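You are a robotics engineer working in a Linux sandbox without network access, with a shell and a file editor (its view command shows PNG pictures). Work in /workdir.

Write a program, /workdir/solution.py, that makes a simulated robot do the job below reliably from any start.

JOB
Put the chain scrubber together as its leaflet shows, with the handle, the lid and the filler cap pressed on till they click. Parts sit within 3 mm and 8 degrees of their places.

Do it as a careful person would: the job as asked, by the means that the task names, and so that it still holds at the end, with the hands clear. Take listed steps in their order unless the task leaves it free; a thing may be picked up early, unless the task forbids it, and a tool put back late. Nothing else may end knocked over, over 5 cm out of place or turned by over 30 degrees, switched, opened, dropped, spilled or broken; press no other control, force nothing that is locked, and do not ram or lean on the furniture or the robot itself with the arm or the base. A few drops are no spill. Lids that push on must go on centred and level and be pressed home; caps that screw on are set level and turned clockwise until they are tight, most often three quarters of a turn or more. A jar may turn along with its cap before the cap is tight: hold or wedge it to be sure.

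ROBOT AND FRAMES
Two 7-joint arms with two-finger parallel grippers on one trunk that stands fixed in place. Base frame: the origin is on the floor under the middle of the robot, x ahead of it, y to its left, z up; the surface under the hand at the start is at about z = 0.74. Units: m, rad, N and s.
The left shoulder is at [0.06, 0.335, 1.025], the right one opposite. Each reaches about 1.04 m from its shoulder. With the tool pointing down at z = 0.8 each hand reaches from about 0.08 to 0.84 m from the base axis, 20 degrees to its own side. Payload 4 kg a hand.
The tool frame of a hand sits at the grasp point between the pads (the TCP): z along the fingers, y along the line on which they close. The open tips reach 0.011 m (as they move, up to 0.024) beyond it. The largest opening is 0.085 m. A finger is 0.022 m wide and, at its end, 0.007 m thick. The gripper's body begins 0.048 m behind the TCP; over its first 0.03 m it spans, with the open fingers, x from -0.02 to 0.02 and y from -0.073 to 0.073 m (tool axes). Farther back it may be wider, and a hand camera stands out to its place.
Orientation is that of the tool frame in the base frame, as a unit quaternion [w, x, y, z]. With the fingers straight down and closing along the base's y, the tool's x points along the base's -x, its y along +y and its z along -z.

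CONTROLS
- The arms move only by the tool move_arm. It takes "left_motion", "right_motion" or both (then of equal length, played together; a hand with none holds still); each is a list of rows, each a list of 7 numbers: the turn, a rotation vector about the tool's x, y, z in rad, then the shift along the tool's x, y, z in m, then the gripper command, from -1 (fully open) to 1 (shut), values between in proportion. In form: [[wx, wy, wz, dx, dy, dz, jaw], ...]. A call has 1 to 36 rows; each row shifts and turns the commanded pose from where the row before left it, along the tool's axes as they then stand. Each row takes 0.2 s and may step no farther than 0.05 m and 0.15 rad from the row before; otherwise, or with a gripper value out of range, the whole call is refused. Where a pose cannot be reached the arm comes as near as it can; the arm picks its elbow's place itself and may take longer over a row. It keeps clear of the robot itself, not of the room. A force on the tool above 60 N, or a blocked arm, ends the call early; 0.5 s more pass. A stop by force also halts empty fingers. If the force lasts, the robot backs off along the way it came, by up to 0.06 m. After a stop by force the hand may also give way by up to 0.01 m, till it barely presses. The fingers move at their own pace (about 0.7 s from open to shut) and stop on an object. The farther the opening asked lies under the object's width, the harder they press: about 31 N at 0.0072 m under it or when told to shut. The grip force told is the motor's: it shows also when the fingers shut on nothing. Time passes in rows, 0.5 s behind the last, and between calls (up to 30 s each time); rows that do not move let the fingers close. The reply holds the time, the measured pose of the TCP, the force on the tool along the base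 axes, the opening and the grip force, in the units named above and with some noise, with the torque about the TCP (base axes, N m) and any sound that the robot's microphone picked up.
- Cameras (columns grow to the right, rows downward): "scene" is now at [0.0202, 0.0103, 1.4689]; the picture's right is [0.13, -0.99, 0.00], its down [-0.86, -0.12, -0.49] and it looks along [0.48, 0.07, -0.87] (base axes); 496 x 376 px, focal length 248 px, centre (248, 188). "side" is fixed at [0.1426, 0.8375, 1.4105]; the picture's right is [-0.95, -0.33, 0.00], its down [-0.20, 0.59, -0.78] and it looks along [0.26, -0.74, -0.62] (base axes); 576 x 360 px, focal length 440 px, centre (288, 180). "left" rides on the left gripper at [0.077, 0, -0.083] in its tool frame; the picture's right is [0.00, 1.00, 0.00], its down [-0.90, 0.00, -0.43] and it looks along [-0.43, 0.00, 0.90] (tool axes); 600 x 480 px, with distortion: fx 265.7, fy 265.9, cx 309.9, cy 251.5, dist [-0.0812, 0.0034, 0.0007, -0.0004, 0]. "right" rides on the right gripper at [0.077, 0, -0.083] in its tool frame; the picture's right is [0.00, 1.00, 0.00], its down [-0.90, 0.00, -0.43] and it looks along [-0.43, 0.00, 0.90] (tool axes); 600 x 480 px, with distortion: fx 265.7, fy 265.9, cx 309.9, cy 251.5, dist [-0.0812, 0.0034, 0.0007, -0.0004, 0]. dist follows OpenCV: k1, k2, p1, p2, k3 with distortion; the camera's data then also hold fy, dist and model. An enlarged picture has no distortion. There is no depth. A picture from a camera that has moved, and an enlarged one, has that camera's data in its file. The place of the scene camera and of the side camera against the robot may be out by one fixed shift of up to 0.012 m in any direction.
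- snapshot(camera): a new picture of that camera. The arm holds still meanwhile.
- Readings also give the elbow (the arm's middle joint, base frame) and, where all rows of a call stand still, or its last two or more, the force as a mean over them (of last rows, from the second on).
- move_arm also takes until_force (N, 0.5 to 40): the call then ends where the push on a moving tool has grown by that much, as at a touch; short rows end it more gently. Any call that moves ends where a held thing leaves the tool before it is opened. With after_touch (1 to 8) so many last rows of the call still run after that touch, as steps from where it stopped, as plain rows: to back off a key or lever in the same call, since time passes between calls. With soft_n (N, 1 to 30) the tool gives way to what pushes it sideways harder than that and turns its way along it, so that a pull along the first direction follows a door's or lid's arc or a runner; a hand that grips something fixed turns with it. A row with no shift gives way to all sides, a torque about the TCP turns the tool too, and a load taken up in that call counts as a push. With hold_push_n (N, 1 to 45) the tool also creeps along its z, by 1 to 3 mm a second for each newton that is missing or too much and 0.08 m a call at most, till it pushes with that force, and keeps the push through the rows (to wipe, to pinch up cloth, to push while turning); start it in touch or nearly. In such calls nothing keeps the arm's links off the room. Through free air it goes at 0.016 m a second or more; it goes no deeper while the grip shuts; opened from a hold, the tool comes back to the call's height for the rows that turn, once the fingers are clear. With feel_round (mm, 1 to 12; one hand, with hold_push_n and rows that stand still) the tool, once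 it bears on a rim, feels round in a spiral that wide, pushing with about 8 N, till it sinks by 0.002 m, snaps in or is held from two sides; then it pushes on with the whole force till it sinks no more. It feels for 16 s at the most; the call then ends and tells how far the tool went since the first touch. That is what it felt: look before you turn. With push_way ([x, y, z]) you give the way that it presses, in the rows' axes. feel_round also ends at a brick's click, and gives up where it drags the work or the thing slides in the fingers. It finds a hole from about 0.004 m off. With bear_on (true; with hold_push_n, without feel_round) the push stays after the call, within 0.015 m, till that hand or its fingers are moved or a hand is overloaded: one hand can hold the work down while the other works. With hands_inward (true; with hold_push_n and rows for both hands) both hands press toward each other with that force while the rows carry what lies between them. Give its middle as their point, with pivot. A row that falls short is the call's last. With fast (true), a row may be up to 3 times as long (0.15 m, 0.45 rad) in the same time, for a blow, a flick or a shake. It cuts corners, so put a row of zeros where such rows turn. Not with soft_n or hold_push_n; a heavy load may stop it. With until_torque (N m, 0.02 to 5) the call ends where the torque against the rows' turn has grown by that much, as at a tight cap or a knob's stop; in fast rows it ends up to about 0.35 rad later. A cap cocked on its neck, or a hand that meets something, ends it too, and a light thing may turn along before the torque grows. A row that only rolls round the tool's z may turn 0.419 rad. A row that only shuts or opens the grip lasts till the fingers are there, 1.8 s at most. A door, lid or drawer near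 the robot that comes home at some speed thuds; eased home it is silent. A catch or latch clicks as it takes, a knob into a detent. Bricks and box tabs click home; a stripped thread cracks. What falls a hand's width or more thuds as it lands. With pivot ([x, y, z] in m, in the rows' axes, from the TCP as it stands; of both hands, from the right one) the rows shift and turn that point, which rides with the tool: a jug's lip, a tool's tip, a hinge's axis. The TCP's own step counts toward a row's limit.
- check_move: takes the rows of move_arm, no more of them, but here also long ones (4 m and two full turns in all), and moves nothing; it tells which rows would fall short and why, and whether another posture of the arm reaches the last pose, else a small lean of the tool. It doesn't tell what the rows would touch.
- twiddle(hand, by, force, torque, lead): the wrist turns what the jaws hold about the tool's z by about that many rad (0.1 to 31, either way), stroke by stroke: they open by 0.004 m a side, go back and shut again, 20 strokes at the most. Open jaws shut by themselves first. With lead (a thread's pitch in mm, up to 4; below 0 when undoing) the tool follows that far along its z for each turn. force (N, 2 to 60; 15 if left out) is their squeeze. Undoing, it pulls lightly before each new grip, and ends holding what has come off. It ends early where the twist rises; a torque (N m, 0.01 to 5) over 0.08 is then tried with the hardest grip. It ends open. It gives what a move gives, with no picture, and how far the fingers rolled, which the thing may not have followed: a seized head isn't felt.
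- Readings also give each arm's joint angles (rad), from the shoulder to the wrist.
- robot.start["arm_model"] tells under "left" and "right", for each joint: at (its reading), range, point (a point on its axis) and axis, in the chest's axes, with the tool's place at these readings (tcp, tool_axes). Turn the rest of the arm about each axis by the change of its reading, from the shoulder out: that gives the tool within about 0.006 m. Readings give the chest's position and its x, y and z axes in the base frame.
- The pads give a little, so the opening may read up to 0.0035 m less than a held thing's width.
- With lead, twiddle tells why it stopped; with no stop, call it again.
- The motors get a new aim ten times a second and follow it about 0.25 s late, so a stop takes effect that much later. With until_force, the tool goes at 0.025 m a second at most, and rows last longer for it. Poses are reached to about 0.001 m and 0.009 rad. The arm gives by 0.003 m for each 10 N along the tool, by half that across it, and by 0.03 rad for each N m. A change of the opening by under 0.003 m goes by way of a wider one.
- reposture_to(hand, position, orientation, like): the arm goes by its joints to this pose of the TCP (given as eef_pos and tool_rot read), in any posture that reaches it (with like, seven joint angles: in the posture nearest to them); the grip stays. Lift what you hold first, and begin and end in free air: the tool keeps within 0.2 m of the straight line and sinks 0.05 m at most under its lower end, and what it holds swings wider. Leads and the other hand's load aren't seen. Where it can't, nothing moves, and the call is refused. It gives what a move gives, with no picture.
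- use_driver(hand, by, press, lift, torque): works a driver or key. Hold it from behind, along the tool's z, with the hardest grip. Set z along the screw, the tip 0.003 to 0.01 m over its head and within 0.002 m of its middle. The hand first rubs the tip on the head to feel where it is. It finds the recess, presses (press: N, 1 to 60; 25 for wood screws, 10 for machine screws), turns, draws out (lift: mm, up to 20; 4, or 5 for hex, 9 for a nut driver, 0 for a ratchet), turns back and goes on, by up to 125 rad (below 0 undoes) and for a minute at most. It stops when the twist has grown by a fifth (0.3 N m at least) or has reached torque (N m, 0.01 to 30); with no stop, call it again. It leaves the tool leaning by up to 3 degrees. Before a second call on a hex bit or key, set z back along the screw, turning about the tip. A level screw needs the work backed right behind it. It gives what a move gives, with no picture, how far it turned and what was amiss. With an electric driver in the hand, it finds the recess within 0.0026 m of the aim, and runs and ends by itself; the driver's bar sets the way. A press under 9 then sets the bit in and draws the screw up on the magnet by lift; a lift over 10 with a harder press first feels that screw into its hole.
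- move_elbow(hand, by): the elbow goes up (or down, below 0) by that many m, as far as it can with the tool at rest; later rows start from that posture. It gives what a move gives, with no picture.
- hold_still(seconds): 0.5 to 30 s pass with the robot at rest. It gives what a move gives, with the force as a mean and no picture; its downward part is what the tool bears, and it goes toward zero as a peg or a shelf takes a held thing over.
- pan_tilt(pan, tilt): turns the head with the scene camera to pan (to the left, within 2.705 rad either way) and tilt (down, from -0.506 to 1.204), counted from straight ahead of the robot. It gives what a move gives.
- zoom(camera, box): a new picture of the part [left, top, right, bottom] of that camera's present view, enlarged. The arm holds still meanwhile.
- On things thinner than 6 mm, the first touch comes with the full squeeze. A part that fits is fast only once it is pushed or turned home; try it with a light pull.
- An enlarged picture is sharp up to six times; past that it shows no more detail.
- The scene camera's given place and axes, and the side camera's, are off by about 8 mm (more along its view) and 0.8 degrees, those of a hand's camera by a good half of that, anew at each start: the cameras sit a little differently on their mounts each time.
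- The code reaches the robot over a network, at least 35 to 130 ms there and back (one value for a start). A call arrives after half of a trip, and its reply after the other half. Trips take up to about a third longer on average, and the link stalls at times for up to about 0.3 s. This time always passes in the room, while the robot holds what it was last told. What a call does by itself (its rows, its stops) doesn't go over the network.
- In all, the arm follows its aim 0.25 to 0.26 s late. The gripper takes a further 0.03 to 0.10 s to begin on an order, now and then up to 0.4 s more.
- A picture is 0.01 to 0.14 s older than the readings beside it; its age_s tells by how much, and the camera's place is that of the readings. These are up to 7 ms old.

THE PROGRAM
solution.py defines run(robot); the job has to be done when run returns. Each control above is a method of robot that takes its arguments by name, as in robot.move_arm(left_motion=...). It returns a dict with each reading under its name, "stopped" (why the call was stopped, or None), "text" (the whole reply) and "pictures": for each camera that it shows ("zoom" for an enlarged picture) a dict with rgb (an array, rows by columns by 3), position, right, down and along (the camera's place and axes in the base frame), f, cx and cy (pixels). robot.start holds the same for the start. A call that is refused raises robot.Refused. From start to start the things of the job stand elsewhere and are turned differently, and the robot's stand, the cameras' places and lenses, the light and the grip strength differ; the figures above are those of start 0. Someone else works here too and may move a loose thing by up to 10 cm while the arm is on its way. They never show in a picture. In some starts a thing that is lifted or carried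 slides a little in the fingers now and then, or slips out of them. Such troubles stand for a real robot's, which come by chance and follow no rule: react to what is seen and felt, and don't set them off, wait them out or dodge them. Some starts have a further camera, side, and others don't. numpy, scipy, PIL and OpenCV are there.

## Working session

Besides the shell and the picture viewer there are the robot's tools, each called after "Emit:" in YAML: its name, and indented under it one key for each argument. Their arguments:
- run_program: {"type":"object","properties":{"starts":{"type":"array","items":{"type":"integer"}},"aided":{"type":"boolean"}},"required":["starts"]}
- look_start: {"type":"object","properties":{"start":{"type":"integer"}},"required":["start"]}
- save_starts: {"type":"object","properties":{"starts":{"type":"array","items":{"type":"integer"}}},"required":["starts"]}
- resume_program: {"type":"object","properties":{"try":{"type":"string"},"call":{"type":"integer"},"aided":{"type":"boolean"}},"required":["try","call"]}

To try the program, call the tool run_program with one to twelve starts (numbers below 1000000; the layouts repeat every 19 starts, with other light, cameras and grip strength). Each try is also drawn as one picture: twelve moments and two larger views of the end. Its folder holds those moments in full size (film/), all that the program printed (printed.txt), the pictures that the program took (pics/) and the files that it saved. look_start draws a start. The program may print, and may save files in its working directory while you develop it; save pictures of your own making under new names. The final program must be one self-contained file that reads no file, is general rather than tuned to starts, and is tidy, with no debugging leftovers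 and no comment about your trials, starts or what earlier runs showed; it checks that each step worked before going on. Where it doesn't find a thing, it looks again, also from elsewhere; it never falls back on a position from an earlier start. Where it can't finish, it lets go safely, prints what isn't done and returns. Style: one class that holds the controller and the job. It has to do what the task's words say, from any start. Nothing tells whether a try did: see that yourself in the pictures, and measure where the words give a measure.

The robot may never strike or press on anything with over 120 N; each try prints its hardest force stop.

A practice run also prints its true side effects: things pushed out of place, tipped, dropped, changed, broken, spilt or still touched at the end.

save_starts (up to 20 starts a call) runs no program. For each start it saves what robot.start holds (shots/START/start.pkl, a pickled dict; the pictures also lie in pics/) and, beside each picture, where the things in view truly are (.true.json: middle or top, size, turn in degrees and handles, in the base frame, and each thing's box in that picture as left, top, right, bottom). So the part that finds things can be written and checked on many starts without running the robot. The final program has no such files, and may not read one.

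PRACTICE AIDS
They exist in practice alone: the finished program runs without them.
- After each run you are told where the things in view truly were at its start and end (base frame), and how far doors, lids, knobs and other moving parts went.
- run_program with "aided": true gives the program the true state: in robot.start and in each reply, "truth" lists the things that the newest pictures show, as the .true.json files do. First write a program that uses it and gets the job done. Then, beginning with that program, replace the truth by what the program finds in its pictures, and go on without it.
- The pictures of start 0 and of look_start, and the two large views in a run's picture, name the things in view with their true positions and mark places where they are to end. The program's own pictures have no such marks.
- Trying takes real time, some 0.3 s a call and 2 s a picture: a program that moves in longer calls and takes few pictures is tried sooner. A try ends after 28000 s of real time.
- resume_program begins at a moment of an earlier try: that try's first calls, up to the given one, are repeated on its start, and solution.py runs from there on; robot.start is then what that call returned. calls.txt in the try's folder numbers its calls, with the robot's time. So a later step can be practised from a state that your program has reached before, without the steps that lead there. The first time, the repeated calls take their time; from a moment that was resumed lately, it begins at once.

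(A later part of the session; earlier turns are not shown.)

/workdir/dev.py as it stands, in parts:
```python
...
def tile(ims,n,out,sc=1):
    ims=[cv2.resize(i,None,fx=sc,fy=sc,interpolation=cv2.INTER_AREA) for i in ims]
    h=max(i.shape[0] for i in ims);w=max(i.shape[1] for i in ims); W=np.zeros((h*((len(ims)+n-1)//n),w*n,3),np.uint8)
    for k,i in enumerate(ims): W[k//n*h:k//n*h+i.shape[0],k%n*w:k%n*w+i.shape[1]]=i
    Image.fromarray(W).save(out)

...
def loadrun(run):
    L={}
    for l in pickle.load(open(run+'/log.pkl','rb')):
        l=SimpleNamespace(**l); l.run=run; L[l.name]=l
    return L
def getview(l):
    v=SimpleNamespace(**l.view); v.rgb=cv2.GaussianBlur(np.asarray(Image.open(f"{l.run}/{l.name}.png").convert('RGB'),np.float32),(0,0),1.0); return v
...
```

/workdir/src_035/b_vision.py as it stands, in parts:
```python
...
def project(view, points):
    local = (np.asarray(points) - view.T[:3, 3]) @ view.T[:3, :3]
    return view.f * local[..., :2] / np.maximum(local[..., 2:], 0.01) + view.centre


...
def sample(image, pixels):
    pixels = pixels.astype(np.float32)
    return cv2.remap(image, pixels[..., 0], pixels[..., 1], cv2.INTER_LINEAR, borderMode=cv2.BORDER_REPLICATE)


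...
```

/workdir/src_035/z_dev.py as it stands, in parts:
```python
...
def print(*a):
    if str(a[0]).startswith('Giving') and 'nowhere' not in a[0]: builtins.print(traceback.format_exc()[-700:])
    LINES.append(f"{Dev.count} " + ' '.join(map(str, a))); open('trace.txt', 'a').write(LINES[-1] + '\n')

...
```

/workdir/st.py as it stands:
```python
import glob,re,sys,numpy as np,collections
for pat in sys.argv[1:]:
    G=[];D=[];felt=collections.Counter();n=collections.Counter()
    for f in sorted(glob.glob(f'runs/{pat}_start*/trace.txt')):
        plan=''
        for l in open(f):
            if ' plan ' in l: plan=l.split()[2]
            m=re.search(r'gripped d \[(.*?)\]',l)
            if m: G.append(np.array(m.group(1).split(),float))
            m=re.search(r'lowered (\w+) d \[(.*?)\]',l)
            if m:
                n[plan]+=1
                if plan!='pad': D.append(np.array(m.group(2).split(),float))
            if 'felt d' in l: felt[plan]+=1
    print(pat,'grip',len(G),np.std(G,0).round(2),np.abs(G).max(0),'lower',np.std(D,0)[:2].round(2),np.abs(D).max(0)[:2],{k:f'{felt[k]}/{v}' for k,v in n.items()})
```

Emit:
run_program:
  starts: [312,313,314,315,316,317,318,319,320,321,322,323]

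```text
start 312: the program ran to its end; ended at 616 s after 337 calls; force stops 0; side effects: none; picture: runs/036_start312/film.png
truly, at the start (base frame, m): scrubber body middle [0.303, 0.125, 0.766], turned 170.0 degrees; brush wheel middle [0.396, 0.412, 0.765], turned -92.0 degrees; brush wheel middle [0.394, 0.344, 0.765], turned -92.0 degrees; guide roller middle [0.392, 0.286, 0.765], turned -92.0 degrees; side brush middle [0.308, 0.516, 0.75], turned -94.0 degrees; side brush middle [0.247, 0.375, 0.75], turned -43.0 degrees; wiper pad middle [0.316, 0.225, 0.754], turned -94.0 degrees; swarf magnet middle [0.372, 0.207, 0.751], turned -89.0 degrees; scrubber handle middle [0.43, -0.155, 0.76], turned 60.0 degrees; scrubber lid middle [0.313, -0.023, 0.751], turned -61.0 degrees; filler cap middle [0.348, -0.187, 0.748], turned 44.0 degrees; brush stand middle [0.394, 0.353, 0.754], turned -92.0 degrees; leaflet middle [0.538, 0.175, 0.873], turned -90.0 degrees; scrap tray middle [0.333, 0.615, 0.754], turned -90.0 degrees; new gear middle [0.383, 0.705, 0.746], turned -90.0 degrees; leaflet middle [0.543, 0.82, 0.873], turned -90.0 degrees
truly, at the end (base frame, m): scrubber body middle [0.304, 0.135, 0.766], turned 166.0 degrees; brush wheel middle [0.271, 0.146, 0.771], turned 166.0 degrees; brush wheel middle [0.308, 0.137, 0.771], turned 164.0 degrees; guide roller middle [0.245, 0.153, 0.778], turned 165.0 degrees; side brush middle [0.342, 0.139, 0.776], turned -172.0 degrees; side brush middle [0.336, 0.119, 0.776], turned -77.0 degrees; wiper pad middle [0.364, 0.123, 0.776], turned 166.0 degrees; swarf magnet middle [0.297, 0.106, 0.755], turned 165.0 degrees; scrubber handle middle [0.324, 0.212, 0.773], turned 166.0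 degrees; scrubber lid middle [0.305, 0.138, 0.798], turned -14.0 degrees; filler cap middle [0.305, 0.138, 0.812], turned 89.0 degrees; scrap tray middle [0.333, 0.615, 0.754], turned -90.0 degrees; new gear middle [0.383, 0.705, 0.746], turned -90.0 degrees; leaflet middle [0.543, 0.82, 0.873], turned -90.0 degrees; brush stand middle [0.393, 0.352, 0.754], turned -92.0 degrees

start 313: the program ran to its end; ended at 667 s after 353 calls; force stops 0; side effects: none; picture: runs/036_start313/film.png
truly, at the start (base frame, m): scrubber body middle [0.362, 0.066, 0.766], turned 66.0 degrees; brush wheel middle [0.395, 0.372, 0.765], turned -97.0 degrees; brush wheel middle [0.387, 0.304, 0.765], turned -97.0 degrees; guide roller middle [0.379, 0.247, 0.765], turned -97.0 degrees; side brush middle [0.455, 0.088, 0.75], turned 149.0 degrees; side brush middle [0.523, 0.426, 0.75], turned 102.0 degrees; wiper pad middle [0.473, 0.372, 0.754], turned 83.0 degrees; swarf magnet middle [0.617, 0.376, 0.751], turned -97.0 degrees; scrubber handle middle [0.405, -0.131, 0.76], turned -62.0 degrees; scrubber lid middle [0.37, -0.217, 0.751], turned -10.0 degrees; filler cap middle [0.527, -0.173, 0.748], turned 137.0 degrees; leaflet middle [0.588, 0.101, 0.873], turned -92.0 degrees; brush stand middle [0.388, 0.313, 0.754], turned -97.0 degrees; scrap tray middle [0.383, 0.565, 0.754], turned -90.0 degrees
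truly, at the end (base frame, m): scrubber body middle [0.361, 0.067, 0.766], turned 67.0 degrees; brush wheel middle [0.377, 0.098, 0.771], turned -113.0 degrees; brush wheel middle [0.362, 0.063, 0.771], turned -113.0 degrees; guide roller middle [0.387, 0.123, 0.778], turned -113.0 degrees; side brush middle [0.341, 0.038, 0.776], turned 156.0 degrees; side brush middle [0.359, 0.03, 0.776], turned 51.0 degrees; wiper pad middle [0.34, 0.011, 0.776], turned 67.0 degrees; swarf magnet middle [0.333, 0.079, 0.755], turned 67.0 degrees; scrubber handle middle [0.434, 0.036, 0.773], turned 67.0 degrees; scrubber lid middle [0.364, 0.066, 0.799], turned 67.0 degrees; filler cap middle [0.364, 0.066, 0.813], turned 174.0 degrees; scrap tray middle [0.383, 0.565, 0.754], turned -90.0 degrees; new gear middle [0.433, 0.655, 0.746], turned -90.0 degrees; leaflet middle [0.593, 0.77, 0.873], turned -90.0 degrees; brush stand middle [0.387, 0.313, 0.754], turned -97.0 degrees
209 rearrange magnet

start 314: the program ran to its end; ended at 621 s after 340 calls; force stops 0; side effects: none; picture: runs/036_start314/film.png
truly, at the start (base frame, m): scrubber body middle [0.326, -0.014, 0.766], turned -68.0 degrees; brush wheel middle [0.432, 0.408, 0.765], turned -91.0 degrees; brush wheel middle [0.431, 0.34, 0.765], turned -91.0 degrees; guide roller middle [0.43, 0.282, 0.765], turned -91.0 degrees; side brush middle [0.512, 0.428, 0.75], turned -76.0 degrees; side brush middle [0.304, 0.391, 0.75], turned 146.0 degrees; wiper pad middle [0.33, 0.158, 0.754], turned 161.0 degrees; swarf magnet middle [0.276, 0.121, 0.751], turned -91.0 degrees; scrubber handle middle [0.406, -0.249, 0.76], turned -124.0 degrees; scrubber lid middle [0.433, -0.095, 0.751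], turned -90.0 degrees; filler cap middle [0.331, -0.174, 0.748], turned 115.0 degrees; brush stand middle [0.431, 0.348, 0.754], turned -91.0 degrees; leaflet middle [0.581, 0.147, 0.873], turned -92.0 degrees; scrap tray middle [0.383, 0.565, 0.754], turned -90.0 degrees; new gear middle [0.433, 0.655, 0.746], turned -90.0 degrees; leaflet middle [0.593, 0.77, 0.873], turned -90.0 degrees
truly, at the end (base frame, m): scrubber body middle [0.327, -0.012, 0.766], turned -64.0 degrees; brush wheel middle [0.34, -0.044, 0.771], turned 117.0 degrees; brush wheel middle [0.323, -0.011, 0.771], turned -63.0 degrees; guide roller middle [0.352, -0.069, 0.778], turned -64.0 degrees; side brush middle [0.3, 0.014, 0.776], turned -157.0 degrees; side brush middle [0.318, 0.023, 0.776], turned 95.0 degrees; wiper pad middle [0.298, 0.041, 0.776], turned 117.0 degrees; swarf magnet middle [0.354, 0.002, 0.755], turned 116.0 degrees; scrubber handle middle [0.256, -0.047, 0.773], turned -64.0 degrees; scrubber lid middle [0.324, -0.013, 0.798], turned -64.0 degrees; filler cap middle [0.324, -0.013, 0.812], turned 145.0 degrees; scrap tray middle [0.383, 0.565, 0.754], turned -90.0 degrees; new gear middle [0.433, 0.655, 0.746], turned -90.0 degrees; leaflet middle [0.593, 0.77, 0.873], turned -90.0 degrees; brush stand middle [0.431, 0.348, 0.754], turned -91.0 degrees

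start 315: the program ran to its end; ended at 594 s after 340 calls; force stops 0; side effects: none; picture: runs/036_start315/film.png
truly, at the start (base frame, m): scrubber body middle [0.425, 0.096, 0.766], turned -164.0 degrees; brush wheel middle [0.449, 0.338, 0.765], turned -114.0 degrees; brush wheel middle [0.422, 0.276, 0.765], turned -114.0 degrees; guide roller middle [0.398, 0.223, 0.765], turned -114.0 degrees; side brush middle [0.366, -0.024, 0.75], turned -78.0 degrees; side brush middle [0.503, 0.01, 0.75], turned 160.0 degrees; wiper pad middle [0.323, 0.252, 0.754], turned 111.0 degrees; swarf magnet middle [0.547, 0.349, 0.751], turned 104.0 degrees; scrubber handle middle [0.354, -0.125, 0.76], turned -161.0 degrees; scrubber lid middle [0.462, -0.137, 0.751], turned -64.0 degrees; filler cap middle [0.522, -0.266, 0.748], turned -141.0 degrees; leaflet middle [0.643, 0.099, 0.873], turned -93.0 degrees; brush stand middle [0.425, 0.283, 0.754], turned -114.0 degrees; scrap tray middle [0.433, 0.565, 0.754], turned -90.0 degrees
truly, at the end (base frame, m): scrubber body middle [0.425, 0.055, 0.766], turned -164.0 degrees; brush wheel middle [0.391, 0.048, 0.771], turned -164.0 degrees; brush wheel middle [0.427, 0.058, 0.771], turned -164.0 degrees; guide roller middle [0.365, 0.04, 0.778], turned -164.0 degrees; side brush middle [0.455, 0.076, 0.776], turned -71.0 degrees; side brush middle [0.461, 0.057, 0.776], turned 179.0 degrees; wiper pad middle [0.482, 0.072, 0.776], turned 16.0 degrees; swarf magnet middle [0.433, 0.026, 0.755], turned -165.0 degrees; scrubber handle middle [0.403, 0.131, 0.773], turned -164.0 degrees; scrubber lid middle [0.424, 0.057, 0.798], turned 16.0 degrees; filler cap middle [0.424, 0.057, 0.813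], turned -98.0 degrees; scrap tray middle [0.433, 0.565, 0.754], turned -90.0 degrees; new gear middle [0.483, 0.655, 0.746], turned -90.0 degrees; leaflet middle [0.644, 0.77, 0.873], turned -90.0 degrees
238 rearr body [  0. -40.] -0.0

start 316: the program ran to its end; ended at 653 s after 360 calls; force stops 0; side effects: none; picture: runs/036_start316/film.png
truly, at the start (base frame, m): scrubber body middle [0.371, 0.023, 0.766], turned -174.0 degrees; brush wheel middle [0.373, 0.245, 0.765], turned -61.0 degrees; brush wheel middle [0.406, 0.186, 0.765], turned -61.0 degrees; guide roller middle [0.434, 0.135, 0.765], turned -61.0 degrees; side brush middle [0.39, 0.337, 0.75], turned -112.0 degrees; side brush middle [0.296, 0.404, 0.75], turned 91.0 degrees; wiper pad middle [0.563, 0.308, 0.754], turned -7.0 degrees; swarf magnet middle [0.312, 0.139, 0.751], turned 97.0 degrees; scrubber handle middle [0.348, -0.194, 0.76], turned 57.0 degrees; scrubber lid middle [0.366, -0.088, 0.751], turned 179.0 degrees; filler cap middle [0.273, -0.176, 0.748], turned 38.0 degrees; leaflet middle [0.596, 0.062, 0.873], turned -90.0 degrees; brush stand middle [0.402, 0.193, 0.754], turned -61.0 degrees; scrap tray middle [0.383, 0.565, 0.754], turned -90.0 degrees; new gear middle [0.433, 0.655, 0.746], turned -90.0 degrees
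truly, at the end (base frame, m): scrubber body middle [0.356, 0.03, 0.766], turned 180.0 degrees; brush wheel middle [0.358, 0.032, 0.771], turned 0.0 degrees; brush wheel middle [0.321, 0.032, 0.771], turned 1.0 degrees; guide roller middle [0.294, 0.033, 0.778], turned 0.0 degrees; side brush middle [0.391, 0.042, 0.776], turned -142.0 degrees; side brush middle [0.39, 0.022, 0.776], turned 37.0 degrees; wiper pad middle [0.416, 0.033, 0.776], turned 180.0 degrees; swarf magnet middle [0.355, -0.001, 0.755], turned -1.0 degrees; scrubber handle middle [0.356, 0.108, 0.773], turned 180.0 degrees; scrubber lid middle [0.356, 0.032, 0.798], turned 180.0 degrees; filler cap middle [0.356, 0.032, 0.812], turned 39.0 degrees; scrap tray middle [0.383, 0.565, 0.754], turned -90.0 degrees; new gear middle [0.433, 0.655, 0.746], turned -90.0 degrees; leaflet middle [0.593, 0.77, 0.873], turned -90.0 degrees
242 rearr body [-20.   0.] -0.0

start 317: the program ran to its end; ended at 604 s after 329 calls; force stops 0; side effects: none; picture: runs/036_start317/film.png
truly, at the start (base frame, m): scrubber body middle [0.427, 0.116, 0.766], turned -99.0 degrees; brush wheel middle [0.445, 0.354, 0.765], turned -92.0 degrees; brush wheel middle [0.443, 0.286, 0.765], turned -92.0 degrees; guide roller middle [0.441, 0.228, 0.765], turned -92.0 degrees; side brush middle [0.572, 0.378, 0.75], turned 174.0 degrees; side brush middle [0.341, 0.053, 0.75], turned -115.0 degrees; wiper pad middle [0.418, 0.413, 0.754], turned 13.0 degrees; swarf magnet middle [0.345, 0.375, 0.751], turned 42.0 degrees; scrubber handle middle [0.418, -0.251, 0.76], turned -94.0 degrees; scrubber lid middle [0.412, -0.086, 0.751], turned -47.0 degrees; filler cap middle [0.337, -0.2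, 0.748], turned -43.0 degrees; leaflet middle [0.596, 0.099, 0.873], turned -90.0 degrees; brush stand middle [0.443, 0.295, 0.754], turned -92.0 degrees; scrap tray middle [0.383, 0.565, 0.754], turned -90.0 degrees; new gear middle [0.433, 0.655, 0.746], turned -90.0 degrees
truly, at the end (base frame, m): scrubber body middle [0.43, 0.119, 0.766], turned -99.0 degrees; brush wheel middle [0.422, 0.085, 0.771], turned -99.0 degrees; brush wheel middle [0.427, 0.122, 0.771], turned -99.0 degrees; guide roller middle [0.417, 0.058, 0.778], turned -99.0 degrees; side brush middle [0.442, 0.152, 0.776], turned 130.0 degrees; side brush middle [0.422, 0.155, 0.776], turned -88.0 degrees; wiper pad middle [0.435, 0.179, 0.776], turned -99.0 degrees; swarf magnet middle [0.459, 0.114, 0.755], turned -99.0 degrees; scrubber handle middle [0.352, 0.131, 0.773], turned -99.0 degrees; scrubber lid middle [0.427, 0.12, 0.798], turned -99.0 degrees; filler cap middle [0.427, 0.12, 0.812], turned -18.0 degrees; scrap tray middle [0.383, 0.565, 0.754], turned -90.0 degrees; new gear middle [0.433, 0.655, 0.746], turned -90.0 degrees; leaflet middle [0.594, 0.77, 0.873], turned -90.0 degrees

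start 318: the program ran to its end; ended at 555 s after 328 calls; force stops 0; side effects: none; picture: runs/036_start318/film.png
truly, at the start (base frame, m): scrubber body middle [0.395, 0.005, 0.766], turned -18.0 degrees; brush wheel middle [0.413, 0.274, 0.765], turned -113.0 degrees; brush wheel middle [0.386, 0.211, 0.765], turned -113.0 degrees; guide roller middle [0.363, 0.158, 0.765], turned -113.0 degrees; side brush middle [0.383, -0.121, 0.75], turned -72.0 degrees; side brush middle [0.544, 0.326, 0.75], turned 160.0 degrees; wiper pad middle [0.43, 0.371, 0.754], turned -176.0 degrees; swarf magnet middle [0.498, 0.354, 0.751], turned -101.0 degrees; scrubber handle middle [0.366, -0.297, 0.76], turned 113.0 degrees; scrubber lid middle [0.388, -0.197, 0.751], turned 162.0 degrees; filler cap middle [0.359, 0.09, 0.748], turned 93.0 degrees; brush stand middle [0.389, 0.219, 0.754], turned -113.0 degrees; leaflet middle [0.594, 0.05, 0.873], turned -90.0 degrees; scrap tray middle [0.383, 0.515, 0.754], turned -90.0 degrees; new gear middle [0.433, 0.605, 0.746], turned -90.0 degrees
truly, at the end (base frame, m): scrubber body middle [0.393, 0.006, 0.766], turned -18.0 degrees; brush wheel middle [0.426, -0.007, 0.771], turned 162.0 degrees; brush wheel middle [0.39, 0.005, 0.771], turned 163.0 degrees; guide roller middle [0.452, -0.015, 0.778], turned 162.0 degrees; side brush middle [0.362, 0.024, 0.776], turned -65.0 degrees; side brush middle [0.356, 0.005, 0.776], turned 104.0 degrees; wiper pad middle [0.335, 0.021, 0.776], turned 163.0 degrees; swarf magnet middle [0.402, 0.034, 0.755], turned 162.0 degrees; scrubber handle middle [0.369, -0.069, 0.773], turned -18.0 degrees; scrubber lid middle [0.392, 0.004, 0.798], turned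 162.0 degrees; filler cap middle [0.392, 0.004, 0.812], turned 93.0 degrees; new gear middle [0.433, 0.605, 0.746], turned -90.0 degrees; scrap tray middle [0.383, 0.515, 0.754], turned -90.0 degrees; leaflet middle [0.594, 0.72, 0.873], turned -90.0 degrees

start 319: the program ran to its end; ended at 568 s after 331 calls; force stops 0; side effects: none; picture: runs/036_start319/film.png
truly, at the start (base frame, m): scrubber body middle [0.36, 0.103, 0.766], turned 65.0 degrees; brush wheel middle [0.442, 0.376, 0.765], turned -87.0 degrees; brush wheel middle [0.446, 0.308, 0.765], turned -87.0 degrees; guide roller middle [0.449, 0.25, 0.765], turned -87.0 degrees; side brush middle [0.337, 0.314, 0.75], turned 44.0 degrees; side brush middle [0.342, 0.477, 0.75], turned -22.0 degrees; wiper pad middle [0.374, 0.371, 0.754], turned -61.0 degrees; swarf magnet middle [0.389, 0.424, 0.751], turned 4.0 degrees; scrubber handle middle [0.306, -0.136, 0.76], turned -177.0 degrees; scrubber lid middle [0.443, -0.097, 0.751], turned -76.0 degrees; filler cap middle [0.351, -0.04, 0.748], turned -68.0 degrees; leaflet middle [0.6, 0.055, 0.873], turned -90.0 degrees; scrap tray middle [0.383, 0.565, 0.754], turned -90.0 degrees; new gear middle [0.433, 0.655, 0.746], turned -90.0 degrees; brush stand middle [0.445, 0.316, 0.754], turned -87.0 degrees; leaflet middle [0.593, 0.77, 0.873], turned -90.0 degrees
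truly, at the end (base frame, m): scrubber body middle [0.36, 0.107, 0.766], turned 64.0 degrees; brush wheel middle [0.377, 0.137, 0.771], turned -116.0 degrees; brush wheel middle [0.36, 0.103, 0.771], turned -118.0 degrees; guide roller middle [0.389, 0.161, 0.778], turned -116.0 degrees; side brush middle [0.355, 0.07, 0.776], turned 26.0 degrees; side brush middle [0.338, 0.079, 0.776], turned -102.0 degrees; wiper pad middle [0.335, 0.052, 0.776], turned -118.0 degrees; swarf magnet middle [0.333, 0.12, 0.755], turned 63.0 degrees; scrubber handle middle [0.43, 0.072, 0.773], turned 64.0 degrees; scrubber lid middle [0.362, 0.106, 0.799], turned -116.0 degrees; filler cap middle [0.362, 0.106, 0.813], turned -64.0 degrees; scrap tray middle [0.383, 0.565, 0.754], turned -90.0 degrees; new gear middle [0.433, 0.655, 0.746], turned -90.0 degrees; leaflet middle [0.593, 0.77, 0.873], turned -90.0 degrees; brush stand middle [0.445, 0.316, 0.754], turned -86.0 degrees

start 320: the program ran to its end; ended at 635 s after 344 calls; force stops 0; side effects: none; picture: runs/036_start320/film.png
truly, at the start (base frame, m): scrubber body middle [0.403, -0.039, 0.766], turned 169.0 degrees; brush wheel middle [0.488, 0.317, 0.765], turned -90.0 degrees; brush wheel middle [0.488, 0.249, 0.765], turned -90.0 degrees; guide roller middle [0.488, 0.191, 0.765], turned -90.0 degrees; side brush middle [0.426, 0.069, 0.75], turned 85.0 degrees; side brush middle [0.34, 0.411, 0.75], turned 42.0 degrees; wiper pad middle [0.592, 0.344, 0.754], turned -98.0 degrees; swarf magnet middle [0.443, 0.371, 0.751], turned -64.0 degrees; scrubber handle middle [0.644, -0.261, 0.76], turned 142.0 degrees; scrubber lid middle [0.426, -0.257, 0.751], turned 162.0 degrees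; filler cap middle [0.498, 0.088, 0.748], turned 154.0 degrees; brush stand middle [0.488, 0.257, 0.754], turned -90.0 degrees; leaflet middle [0.636, 0.059, 0.873], turned -87.0 degrees; scrap tray middle [0.433, 0.515, 0.754], turned -90.0 degrees
truly, at the end (base frame, m): scrubber body middle [0.398, -0.041, 0.766], turned 167.0 degrees; brush wheel middle [0.402, -0.039, 0.771], turned 167.0 degrees; brush wheel middle [0.364, -0.03, 0.771], turned 167.0 degrees; guide roller middle [0.339, -0.024, 0.778], turned 167.0 degrees; side brush middle [0.431, -0.056, 0.776], turned 74.0 degrees; side brush middle [0.435, -0.037, 0.776], turned -29.0 degrees; wiper pad middle [0.458, -0.053, 0.776], turned 167.0 degrees; swarf magnet middle [0.391, -0.07, 0.755], turned 167.0 degrees; scrubber handle middle [0.417, 0.036, 0.773], turned 166.0 degrees; scrubber lid middle [0.399, -0.038, 0.798], turned 167.0 degrees; filler cap middle [0.399, -0.038, 0.812], turned 140.0 degrees; new gear middle [0.483, 0.605, 0.746], turned -90.0 degrees; scrap tray middle [0.433, 0.515, 0.754], turned -90.0 degrees; leaflet middle [0.643, 0.72, 0.873], turned -90.0 degrees

start 321: the program ran to its end; ended at 593 s after 339 calls; force stops 0; side effects: none; picture: runs/036_start321/film.png
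truly, at the start (base frame, m): scrubber body middle [0.401, 0.117, 0.766], turned -95.0 degrees; brush wheel middle [0.449, 0.362, 0.765], turned -91.0 degrees; brush wheel middle [0.448, 0.294, 0.765], turned -91.0 degrees; guide roller middle [0.447, 0.236, 0.765], turned -91.0 degrees; side brush middle [0.514, 0.195, 0.75], turned 164.0 degrees; side brush middle [0.362, 0.232, 0.75], turned -31.0 degrees; wiper pad middle [0.645, 0.361, 0.754], turned 169.0 degrees; swarf magnet middle [0.61, 0.407, 0.751], turned -151.0 degrees; scrubber handle middle [0.504, -0.229, 0.76], turned 98.0 degrees; scrubber lid middle [0.437, -0.086, 0.751], turned 79.0 degrees; filler cap middle [0.411, -0.203, 0.748], turned 49.0 degrees; leaflet middle [0.646, 0.089, 0.873], turned -92.0 degrees; brush stand middle [0.448, 0.302, 0.754], turned -91.0 degrees; scrap tray middle [0.433, 0.565, 0.754], turned -90.0 degrees
truly, at the end (base frame, m): scrubber body middle [0.399, 0.123, 0.766], turned -96.0 degrees; brush wheel middle [0.393, 0.088, 0.771], turned -97.0 degrees; brush wheel middle [0.397, 0.126, 0.771], turned -96.0 degrees; guide roller middle [0.391, 0.061, 0.778], turned -96.0 degrees; side brush middle [0.391, 0.159, 0.776], turned 151.0 degrees; side brush middle [0.41, 0.156, 0.776], turned -31.0 degrees; wiper pad middle [0.403, 0.182, 0.776], turned 84.0 degrees; swarf magnet middle [0.429, 0.119, 0.755], turned 84.0 degrees; scrubber handle middle [0.321, 0.131, 0.773], turned -96.0 degrees; scrubber lid middle [0.397, 0.123, 0.798], turned 84.0 degrees; filler cap middle [0.397, 0.123, 0.812], turned 72.0 degrees; scrap tray middle [0.433, 0.565, 0.754], turned -90.0 degrees; new gear middle [0.483, 0.655, 0.746], turned -90.0 degrees; leaflet middle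 [0.644, 0.77, 0.873], turned -90.0 degrees; brush stand middle [0.447, 0.302, 0.754], turned -91.0 degrees

start 322: the program ran to its end; ended at 573 s after 343 calls; force stops 0; side effects: none; picture: runs/036_start322/film.png
truly, at the start (base frame, m): scrubber body middle [0.353, -0.179, 0.766], turned 104.0 degrees; brush wheel middle [0.346, 0.208, 0.765], turned -80.0 degrees; brush wheel middle [0.358, 0.141, 0.765], turned -80.0 degrees; guide roller middle [0.368, 0.084, 0.765], turned -80.0 degrees; side brush middle [0.42, 0.354, 0.75], turned -12.0 degrees; side brush middle [0.239, -0.036, 0.75], turned -110.0 degrees; wiper pad middle [0.299, -0.044, 0.754], turned -117.0 degrees; swarf magnet middle [0.282, 0.057, 0.751], turned -165.0 degrees; scrubber handle middle [0.303, -0.379, 0.76], turned -177.0 degrees; scrubber lid middle [0.452, -0.366, 0.751], turned -48.0 degrees; filler cap middle [0.252, -0.241, 0.748], turned 19.0 degrees; leaflet middle [0.537, -0.007, 0.873], turned -89.0 degrees; brush stand middle [0.356, 0.15, 0.754], turned -80.0 degrees
truly, at the end (base frame, m): scrubber body middle [0.314, -0.142, 0.766], turned 127.0 degrees; brush wheel middle [0.318, -0.143, 0.771], turned -52.0 degrees; brush wheel middle [0.295, -0.112, 0.771], turned -53.0 degrees; guide roller middle [0.278, -0.091, 0.778], turned -53.0 degrees; side brush middle [0.345, -0.163, 0.776], turned -59.0 degrees; side brush middle [0.329, -0.175, 0.776], turned -125.0 degrees; wiper pad middle [0.353, -0.19, 0.776], turned -53.0 degrees; swarf magnet middle [0.29, -0.16, 0.755], turned 129.0 degrees; scrubber handle middle [0.376, -0.094, 0.773], turned 128.0 degrees; scrubber lid middle [0.316, -0.141, 0.798], turned -53.0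 degrees; filler cap middle [0.316, -0.141, 0.812], turned 26.0 degrees; leaflet middle [0.543, 0.62, 0.873], turned -90.0 degrees; new gear middle [0.383, 0.505, 0.746], turned -90.0 degrees; scrap tray middle [0.333, 0.415, 0.754], turned -90.0 degrees
239 rearr body [-40.  40.] 0.4

start 323: the program ran to its end; ended at 601 s after 334 calls; force stops 0; side effects: none; picture: runs/036_start323/film.png
truly, at the start (base frame, m): scrubber body middle [0.356, 0.031, 0.766], turned 180.0 degrees; brush wheel middle [0.436, 0.358, 0.765], turned -94.0 degrees; brush wheel middle [0.431, 0.29, 0.765], turned -94.0 degrees; guide roller middle [0.427, 0.232, 0.765], turned -94.0 degrees; side brush middle [0.402, 0.467, 0.75], turned 173.0 degrees; side brush middle [0.445, 0.107, 0.75], turned -120.0 degrees; wiper pad middle [0.397, 0.175, 0.754], turned 22.0 degrees; swarf magnet middle [0.321, 0.39, 0.751], turned -164.0 degrees; scrubber handle middle [0.321, -0.236, 0.76], turned -143.0 degrees; scrubber lid middle [0.383, -0.108, 0.751], turned 27.0 degrees; filler cap middle [0.447, 0.151, 0.748], turned 0.0 degrees; brush stand middle [0.432, 0.298, 0.754], turned -94.0 degrees; leaflet middle [0.597, 0.118, 0.873], turned -89.0 degrees; scrap tray middle [0.383, 0.565, 0.754], turned -90.0 degrees; new gear middle [0.433, 0.655, 0.746], turned -90.0 degrees
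truly, at the end (base frame, m): scrubber body middle [0.36, 0.03, 0.766], turned -179.0 degrees; brush wheel middle [0.325, 0.033, 0.771], turned -180.0 degrees; brush wheel middle [0.363, 0.033, 0.771], turned -179.0 degrees; guide roller middle [0.298, 0.032, 0.778], turned -179.0 degrees; side brush middle [0.395, 0.043, 0.776], turned 115.0 degrees; side brush middle [0.395, 0.024, 0.776], turned -129.0 degrees; wiper pad middle [0.421, 0.034, 0.776], turned 1.0 degrees; swarf magnet middle [0.361, 0.001, 0.755], turned -179.0 degrees; scrubber handle middle [0.359, 0.109, 0.773], turned -179.0 degrees; scrubber lid middle [0.36, 0.033, 0.799], turned 1.0 degrees; filler cap middle [0.36, 0.033, 0.813], turned -29.0 degrees; scrap tray middle [0.383, 0.565, 0.754], turned -90.0 degrees; new gear middle [0.433, 0.655, 0.746], turned -90.0 degrees; leaflet middle [0.593, 0.77, 0.873], turned -90.0 degrees
```

```bash
cd /workdir; for s in $(seq 312 323); do echo "== $s $(grep -c HEARD runs/036_start$s/trace.txt) $(grep HEARD runs/036_start$s/trace.txt | tr '\n' ';') $(tail -1 runs/036_start$s/trace.txt) low $(grep -c lowered runs/036_start$s/trace.txt) felt $(grep -c ' felt' runs/036_start$s/trace.txt) pr $(grep -c pressed runs/036_start$s/trace.txt) sight $(grep -c sight runs/036_start$s/trace.txt)"; done; python3 st.py 036;  grep -h "pressed" runs/036_*/trace.txt | python3 -c "
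import sys,re,collections
d=collections.defaultdict(list)
for l in sys.stdin:
    m=re.search(r'pressed (\w+) \w+ d \[(.*?)\]',l); d[m.group(1)].append(float(m.group(2).split()[2]))
for k,v in d.items(): print(k, sorted(v))
"; grep FORCE runs/03[56]_*/trace.txt | head -20; cat runs/036_start322/printed.txt
```

```text
== 312 3 268 HEARD snap;296 HEARD snap;333 HEARD snap; 337 The chain scrubber is assembled. low 10 felt 2 pr 10 sight 3
== 313 3 285 HEARD snap;321 HEARD snap;349 HEARD snap; 353 The chain scrubber is assembled. low 10 felt 1 pr 10 sight 2
== 314 3 272 HEARD snap;300 HEARD snap;336 HEARD snap; 340 The chain scrubber is assembled. low 10 felt 2 pr 10 sight 3
== 315 3 272 HEARD snap;301 HEARD snap;336 HEARD snap; 340 The chain scrubber is assembled. low 10 felt 1 pr 10 sight 2
== 316 3 277 HEARD snap;320 HEARD snap;356 HEARD snap; 360 The chain scrubber is assembled. low 10 felt 1 pr 10 sight 4
== 317 3 261 HEARD snap;289 HEARD snap;325 HEARD snap; 329 The chain scrubber is assembled. low 10 felt 2 pr 10 sight 2
== 318 3 260 HEARD snap;288 HEARD snap;324 HEARD snap; 328 The chain scrubber is assembled. low 10 felt 0 pr 10 sight 2
== 319 3 263 HEARD snap;292 HEARD snap;327 HEARD snap; 331 The chain scrubber is assembled. low 10 felt 2 pr 10 sight 2
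== 320 3 276 HEARD snap;304 HEARD snap;340 HEARD snap; 344 The chain scrubber is assembled. low 10 felt 3 pr 10 sight 3
== 321 3 271 HEARD snap;299 HEARD snap;335 HEARD snap; 339 The chain scrubber is assembled. low 11 felt 2 pr 10 sight 2
== 322 3 273 HEARD snap;301 HEARD snap;339 HEARD snap; 343 The chain scrubber is assembled. low 10 felt 1 pr 10 sight 2
== 323 3 272 HEARD snap;293 HEARD snap;330 HEARD snap; 334 The chain scrubber is assembled. low 10 felt 1 pr 10 sight 2
036 grip 124 [0.59 0.63 0.64] [1.9 2.4 2.2] lower [0.58 0.61] [1.5 1.8] {'pad': '0/12', 'brush': '7/24', 'wheel': '2/24', 'roller': '0/12', 'magnet': '9/13', 'handle': '0/12', 'lid': '0/12', 'cap': '0/12'}
pad [-0.6, -0.6, -0.6, -0.5, -0.5, -0.5, -0.5, -0.5, -0.5, -0.5, -0.4, -0.4]
brush [-0.7, -0.7, -0.6, -0.6, -0.6, -0.6, -0.6, -0.6, -0.5, -0.5, -0.5, -0.5, -0.5, -0.5, -0.5, -0.4, -0.4, -0.4, -0.4, -0.4, -0.4, -0.4, -0.3, -0.2]
wheel [-0.9, -0.8, -0.8, -0.8, -0.8, -0.8, -0.7, -0.7, -0.7, -0.7, -0.7, -0.7, -0.7, -0.7, -0.7, -0.7, -0.6, -0.6, -0.6, -0.6, -0.6, -0.6, -0.6, -0.6]
roller [-1.1, -1.1, -0.9, -0.9, -0.8, -0.8, -0.7, -0.7, -0.7, -0.7, -0.7, -0.6]
magnet [-0.7, -0.6, -0.6, -0.6, -0.5, -0.5, -0.5, -0.5, -0.5, -0.4, -0.4, -0.4]
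handle [-0.5, -0.4, -0.4, -0.4, -0.3, -0.3, -0.3, -0.3, -0.2, -0.2, -0.2, 0.5]
lid [-0.9, -0.9, -0.8, -0.8, -0.8, -0.7, -0.7, -0.7, -0.5, 0.4, 0.4, 0.4]
cap [-0.9, -0.8, -0.8, -0.8, -0.7, -0.7, -0.7, -0.6, 0.3, 0.5, 0.6, 0.6]
239 rearr body [-40.  40.] 0.4
```

```bash
cd /workdir && ls runs/036_start312 | head -100 | tr '\n' ' '; ls runs | sed 's/_start.*//' | uniq | tr '\n' ' '; ls *.png v/*.png 2>/dev/null | head -40; cat dev.py | head -60; cat sv.py
```

```text
015_sight_body.png 016_calib_body.png 018_calib_body.png 020_calib_body.png 022_calib_body.png 024_calib_body.png 028_sight_body.png 029_calib_body.png 031_calib_body.png 033_calib_body.png 035_calib_body.png 037_calib_body.png 046_stock.png 048_measure_pad.png 050_measure_pad.png 057_held_pad.png 059_measure_body.png 060_held_pad.png 068_measure_body.png 075_measure_brush.png 077_measure_brush.png 084_held_brush.png 086_measure_body.png 087_held_brush.png 097_measure_body.png 099_sight_body.png 101_measure_body.png 108_measure_brush.png 110_measure_brush.png 117_held_brush.png 119_measure_body.png 120_held_brush.png 129_measure_body.png 136_measure_wheel.png 138_measure_wheel.png 145_held_wheel.png 147_measure_body.png 148_held_wheel.png 156_measure_body.png 163_measure_wheel.png 165_measure_wheel.png 172_held_wheel.png 174_measure_body.png 175_held_wheel.png 183_measure_body.png 190_measure_roller.png 192_measure_roller.png 199_held_roller.png 201_measure_body.png 202_held_roller.png 210_measure_body.png 217_measure_magnet.png 219_measure_magnet.png 226_held_magnet.png 228_measure_body.png 229_held_magnet.png 237_measure_body.png 246_inspect_handle.png 248_inspect_handle.png 250_inspect_handle.png 252_measure_handle.png 254_measure_handle.png 261_held_handle.png 263_measure_body.png 264_held_handle.png 272_measure_body.png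 279_measure_lid.png 281_measure_lid.png 288_held_lid.png 290_measure_body.png 291_held_lid.png 300_measure_closed.png 308_measure_cap.png 310_measure_cap.png 317_held_cap.png 319_measure_closed.png 320_held_cap.png 328_measure_closed.png calls.txt film film.png log.pkl moves.pkl pics printed.txt solution.py trace.txt 002 003 004 005 006 007 008 009 010 011 012 013 014 015 016 017 018 019 020 021 022 023 024 025 026 027 028 029 030 031 032 033 034 035 036 v/a.png
v/all_scene.png
v/b.png
import glob, pickle, json, sys
from PIL import Image
for _f in sorted(glob.glob('/workdir/src/[a-c]*.py')): exec(compile(open(_f).read(),_f,'exec'))
np.set_printoptions(suppress=True,linewidth=200)
def loadlog(run):
    L={}
    for l in pickle.load(open(run+'/log.pkl','rb')):
        l['cam']['rgb']=np.array(Image.open(f"{run}/{l['name']}.png").convert('RGB')); L[l['name']]=l
    return L
def draw(view,shape,T,hidden=(),im=None,col=(0,255,0)):
    if im is None: im=np.clip(view.rgb,0,255).astype(np.uint8).copy()
    P,N,_=outline(SimpleNamespace(**{**vars(view),"covers":hidden}),shape,T)
    for u in project(view,apply(T,P)): cv2.circle(im,(int(round(u[0]*8)),int(round(u[1]*8))),5,col,-1,cv2.LINE_AA,3)
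    return im
def tile(ims,n,out,sc=1):
    ims=[cv2.resize(i,None,fx=sc,fy=sc,interpolation=cv2.INTER_AREA) for i in ims]
    h=max(i.shape[0] for i in ims);w=max(i.shape[1] for i in ims); W=np.zeros((h*((len(ims)+n-1)//n),w*n,3),np.uint8)
    for k,i in enumerate(ims): W[k//n*h:k//n*h+i.shape[0],k%n*w:k%n*w+i.shape[1]]=i
    Image.fromarray(W).save(out)

NAMES={'scrubber body':'body','scrubber lid':'lid','scrap tray':'tray','brush stand':'stand','wiper pad':'pad','brush wheel':'wheel','guide roller':'roller','scrubber handle':'handle','swarf magnet':'magnet','filler cap':'cap','side brush':'brush','leaflet':'leaflet'}
def report(name,S,truth):
    ts=[t for t in truth if NAMES.get(t['name'])==name]; o=[]
    for s in S:
        if not ts: o.append(f'?{s.score:.2f}'); continue
        t=min(ts,key=lambda t:norm(s.T[:2,3]-t['centre'][:2])); d=(s.T[:2,3]-t['centre'][:2])*1e3; per=np.degrees(KINDS[name].period)
        dy=(np.degrees(heading(s.T))-t['yaw']+per/2)%per-per/2 if per else 0
        o.append(f"{'FALSE' if norm(d)>30 else ''}[{s.score:.2f} {d[0]:.0f},{d[1]:.0f},{dy:.0f}d]")
    return name+' '+' '.join(o)+(' MISSING' if len(S)<len(ts) else '')

def loadrun(run):
    L={}
    for l in pickle.load(open(run+'/log.pkl','rb')):
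        l=SimpleNamespace(**l); l.run=run; L[l.name]=l
    return L
def getview(l):
    v=SimpleNamespace(**l.view); v.rgb=cv2.GaussianBlur(np.asarray(Image.open(f"{l.run}/{l.name}.png").convert('RGB'),np.float32),(0,0),1.0); return v
def bright(v,g=0.6): return (255*(np.clip(v.rgb,0,255)/255)**g).astype(np.uint8)

def fulltruth(start):
    out=[]
    for f in sorted(glob.glob(f'/workdir/shots/{start%19}/pics/*.true.json')):
        for t in json.load(open(f))['things']:
            if not any(u['name']==t['name'] and norm(np.subtract(u['centre'],t['centre']))<0.005 for u in out): out.append(t)
    return out
def surveys():
    for run in sorted(glob.glob('/workdir/runs/008_*'))+sorted(glob.glob('/workdir/runs/012_*')):
        s=int(run.split('start')[1])
        if '008' in run: V={k:make_view(l['cam'],camera_pose(l['cam'])) for k,l in loadlog(run).items()}
        else: V={k:getview(l) for k,l in loadrun(run).items()}
        yield s,V['wide'],mosaic([V[f't{i}'] for i in range(6)]),fulltruth(s)
def true_pose(t):
    n = NAMES[t['name']]; P = np.vstack(KINDS[n].solid); mid = (P.min(0) + P.max(0)) / 2
    if n == 'stand': mid[2] = 0.0145
    return pose(t['centre'], (0, 0, np.radians(t['yaw']))) @ pose(-mid)
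AREA=np.array(list(itertools.product(np.arange(0.3,0.5,0.01),np.arange(-0.25,0.45,0.01),[TABLE_Z])))
def distance(T, other): return norm(T[:3, 3] - other[:3, 3])
# sv.py ncols scale run:name ... : draws guess (red) and fit (green)
exec(open('/workdir/dev.py').read())
ims=[]; cache={}
for a in sys.argv[3:]:
    r,ns=a.split(':'); L=cache.setdefault(r,loadrun('/workdir/runs/'+r.replace('s','_start')))
    for n in ns.split(','):
        l=[l for k,l in L.items() if k.startswith(n.zfill(3))][0]; v=getview(l); im=bright(v,0.7)
        if l.kind!='stock':
            draw(v,KINDS[l.kind].shape,l.guess,l.hidden,im,(255,0,0)); draw(v,KINDS[l.kind].shape,l.T,l.hidden,im)
        cv2.putText(im,r+' '+l.name,(5,20),0,0.6,(255,0,255),2); ims.append(im)
tile(ims,int(sys.argv[1]),'/workdir/v/a.png',float(sys.argv[2]))
```

```bash
cd /workdir && cat > t20.py <<'E'
exec(open('/workdir/dev.py').read())
ims=[]
for s in range(300,319):
    run=glob.glob(f'runs/03[56]_start{s}')[0]; L=loadrun(run); l=[l for k,l in L.items() if 'stock' in k][0]; v=getview(l)
    v.rgb=np.asarray(Image.open(f"{l.run}/{l.name}.png").convert('RGB'),np.float32)
    c=min(v.covers,key=lambda c:abs(c[:,1].mean()))
    a,b,a2,b2=c[0],c[1],c[2],c[3]
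    u,w=np.meshgrid(np.linspace(1,0,320),np.linspace(1,0,232))
    P=a+(b-a)*u[...,None]+(a2-a)*w[...,None]
    im=sample(v.rgb,project(v,P)); im=np.clip(im*230/np.percentile(im,90),0,255).astype(np.uint8).copy(); cv2.putText(im,str(s%19),(280,20),0,0.6,(255,0,255),2); ims.append(im)
tile(ims,5,'v/a.png')
E
python3 t20.py
```

```text
(no output)
```

View /workdir/v/a.png

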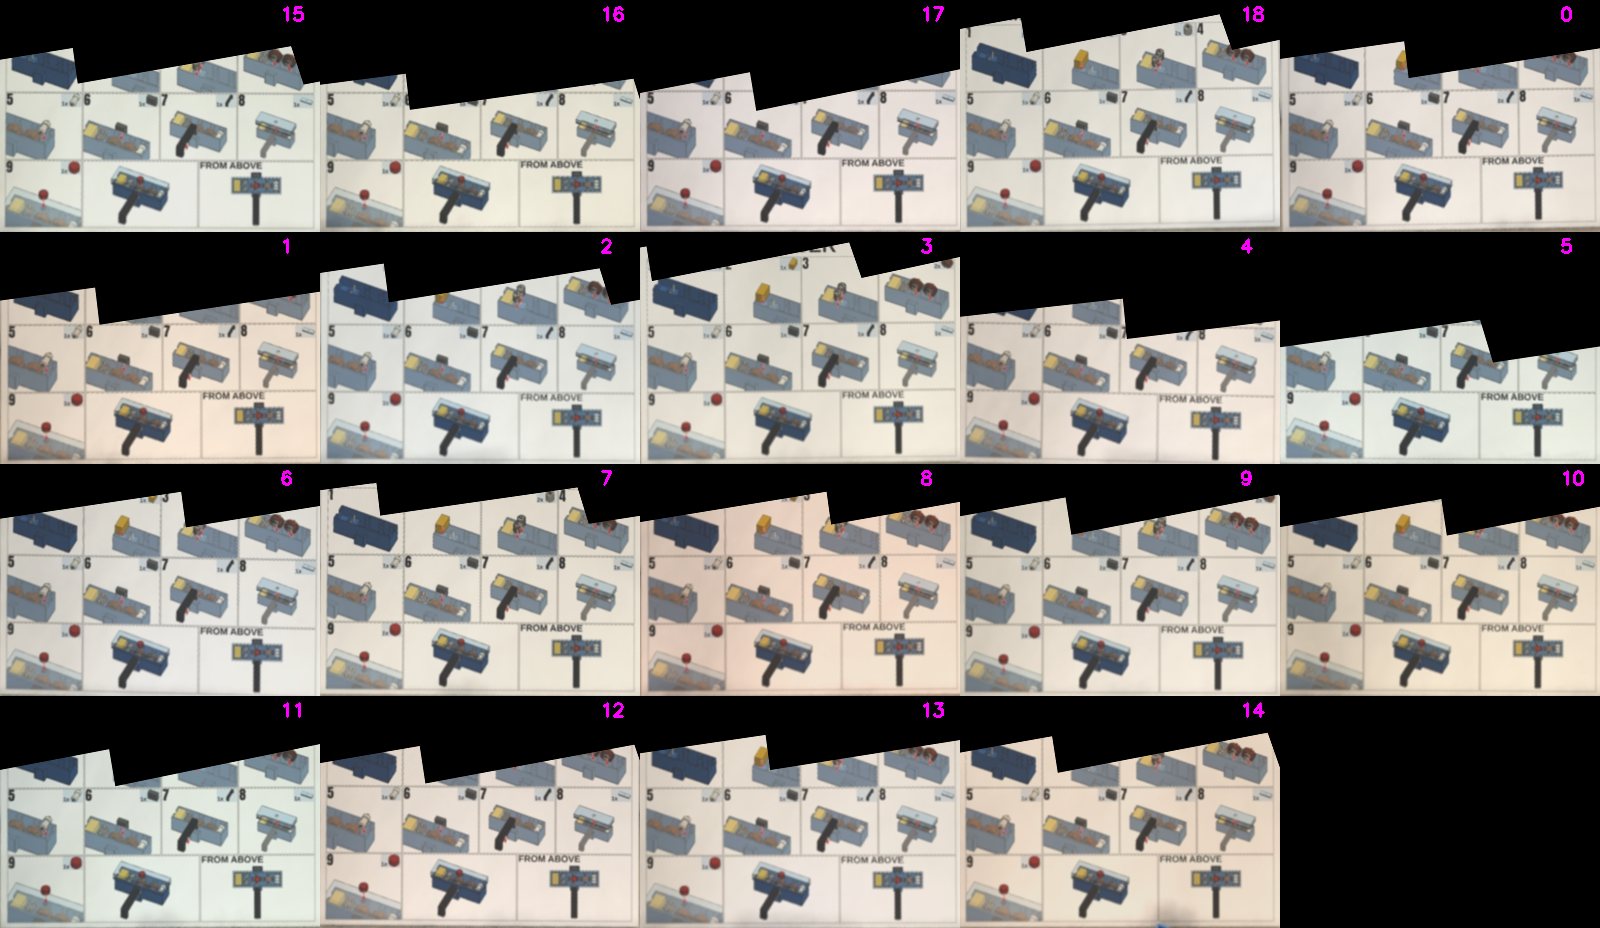

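```bash
cd /workdir && python3 - <<'E'
exec(open('/workdir/dev.py').read())
r='runs/036_start312/'
ims=[(255*(np.asarray(Image.open(r+n+'.png').convert('RGB'))/255)**0.7).astype(np.uint8) for n in ['050_measure_pad','138_measure_wheel','192_measure_roller','219_measure_magnet','279_measure_lid','272_measure_body','300_measure_closed','328_measure_closed']]
tile(ims,4,'v/a.png',0.66)
E
```

```text
(no output)
```

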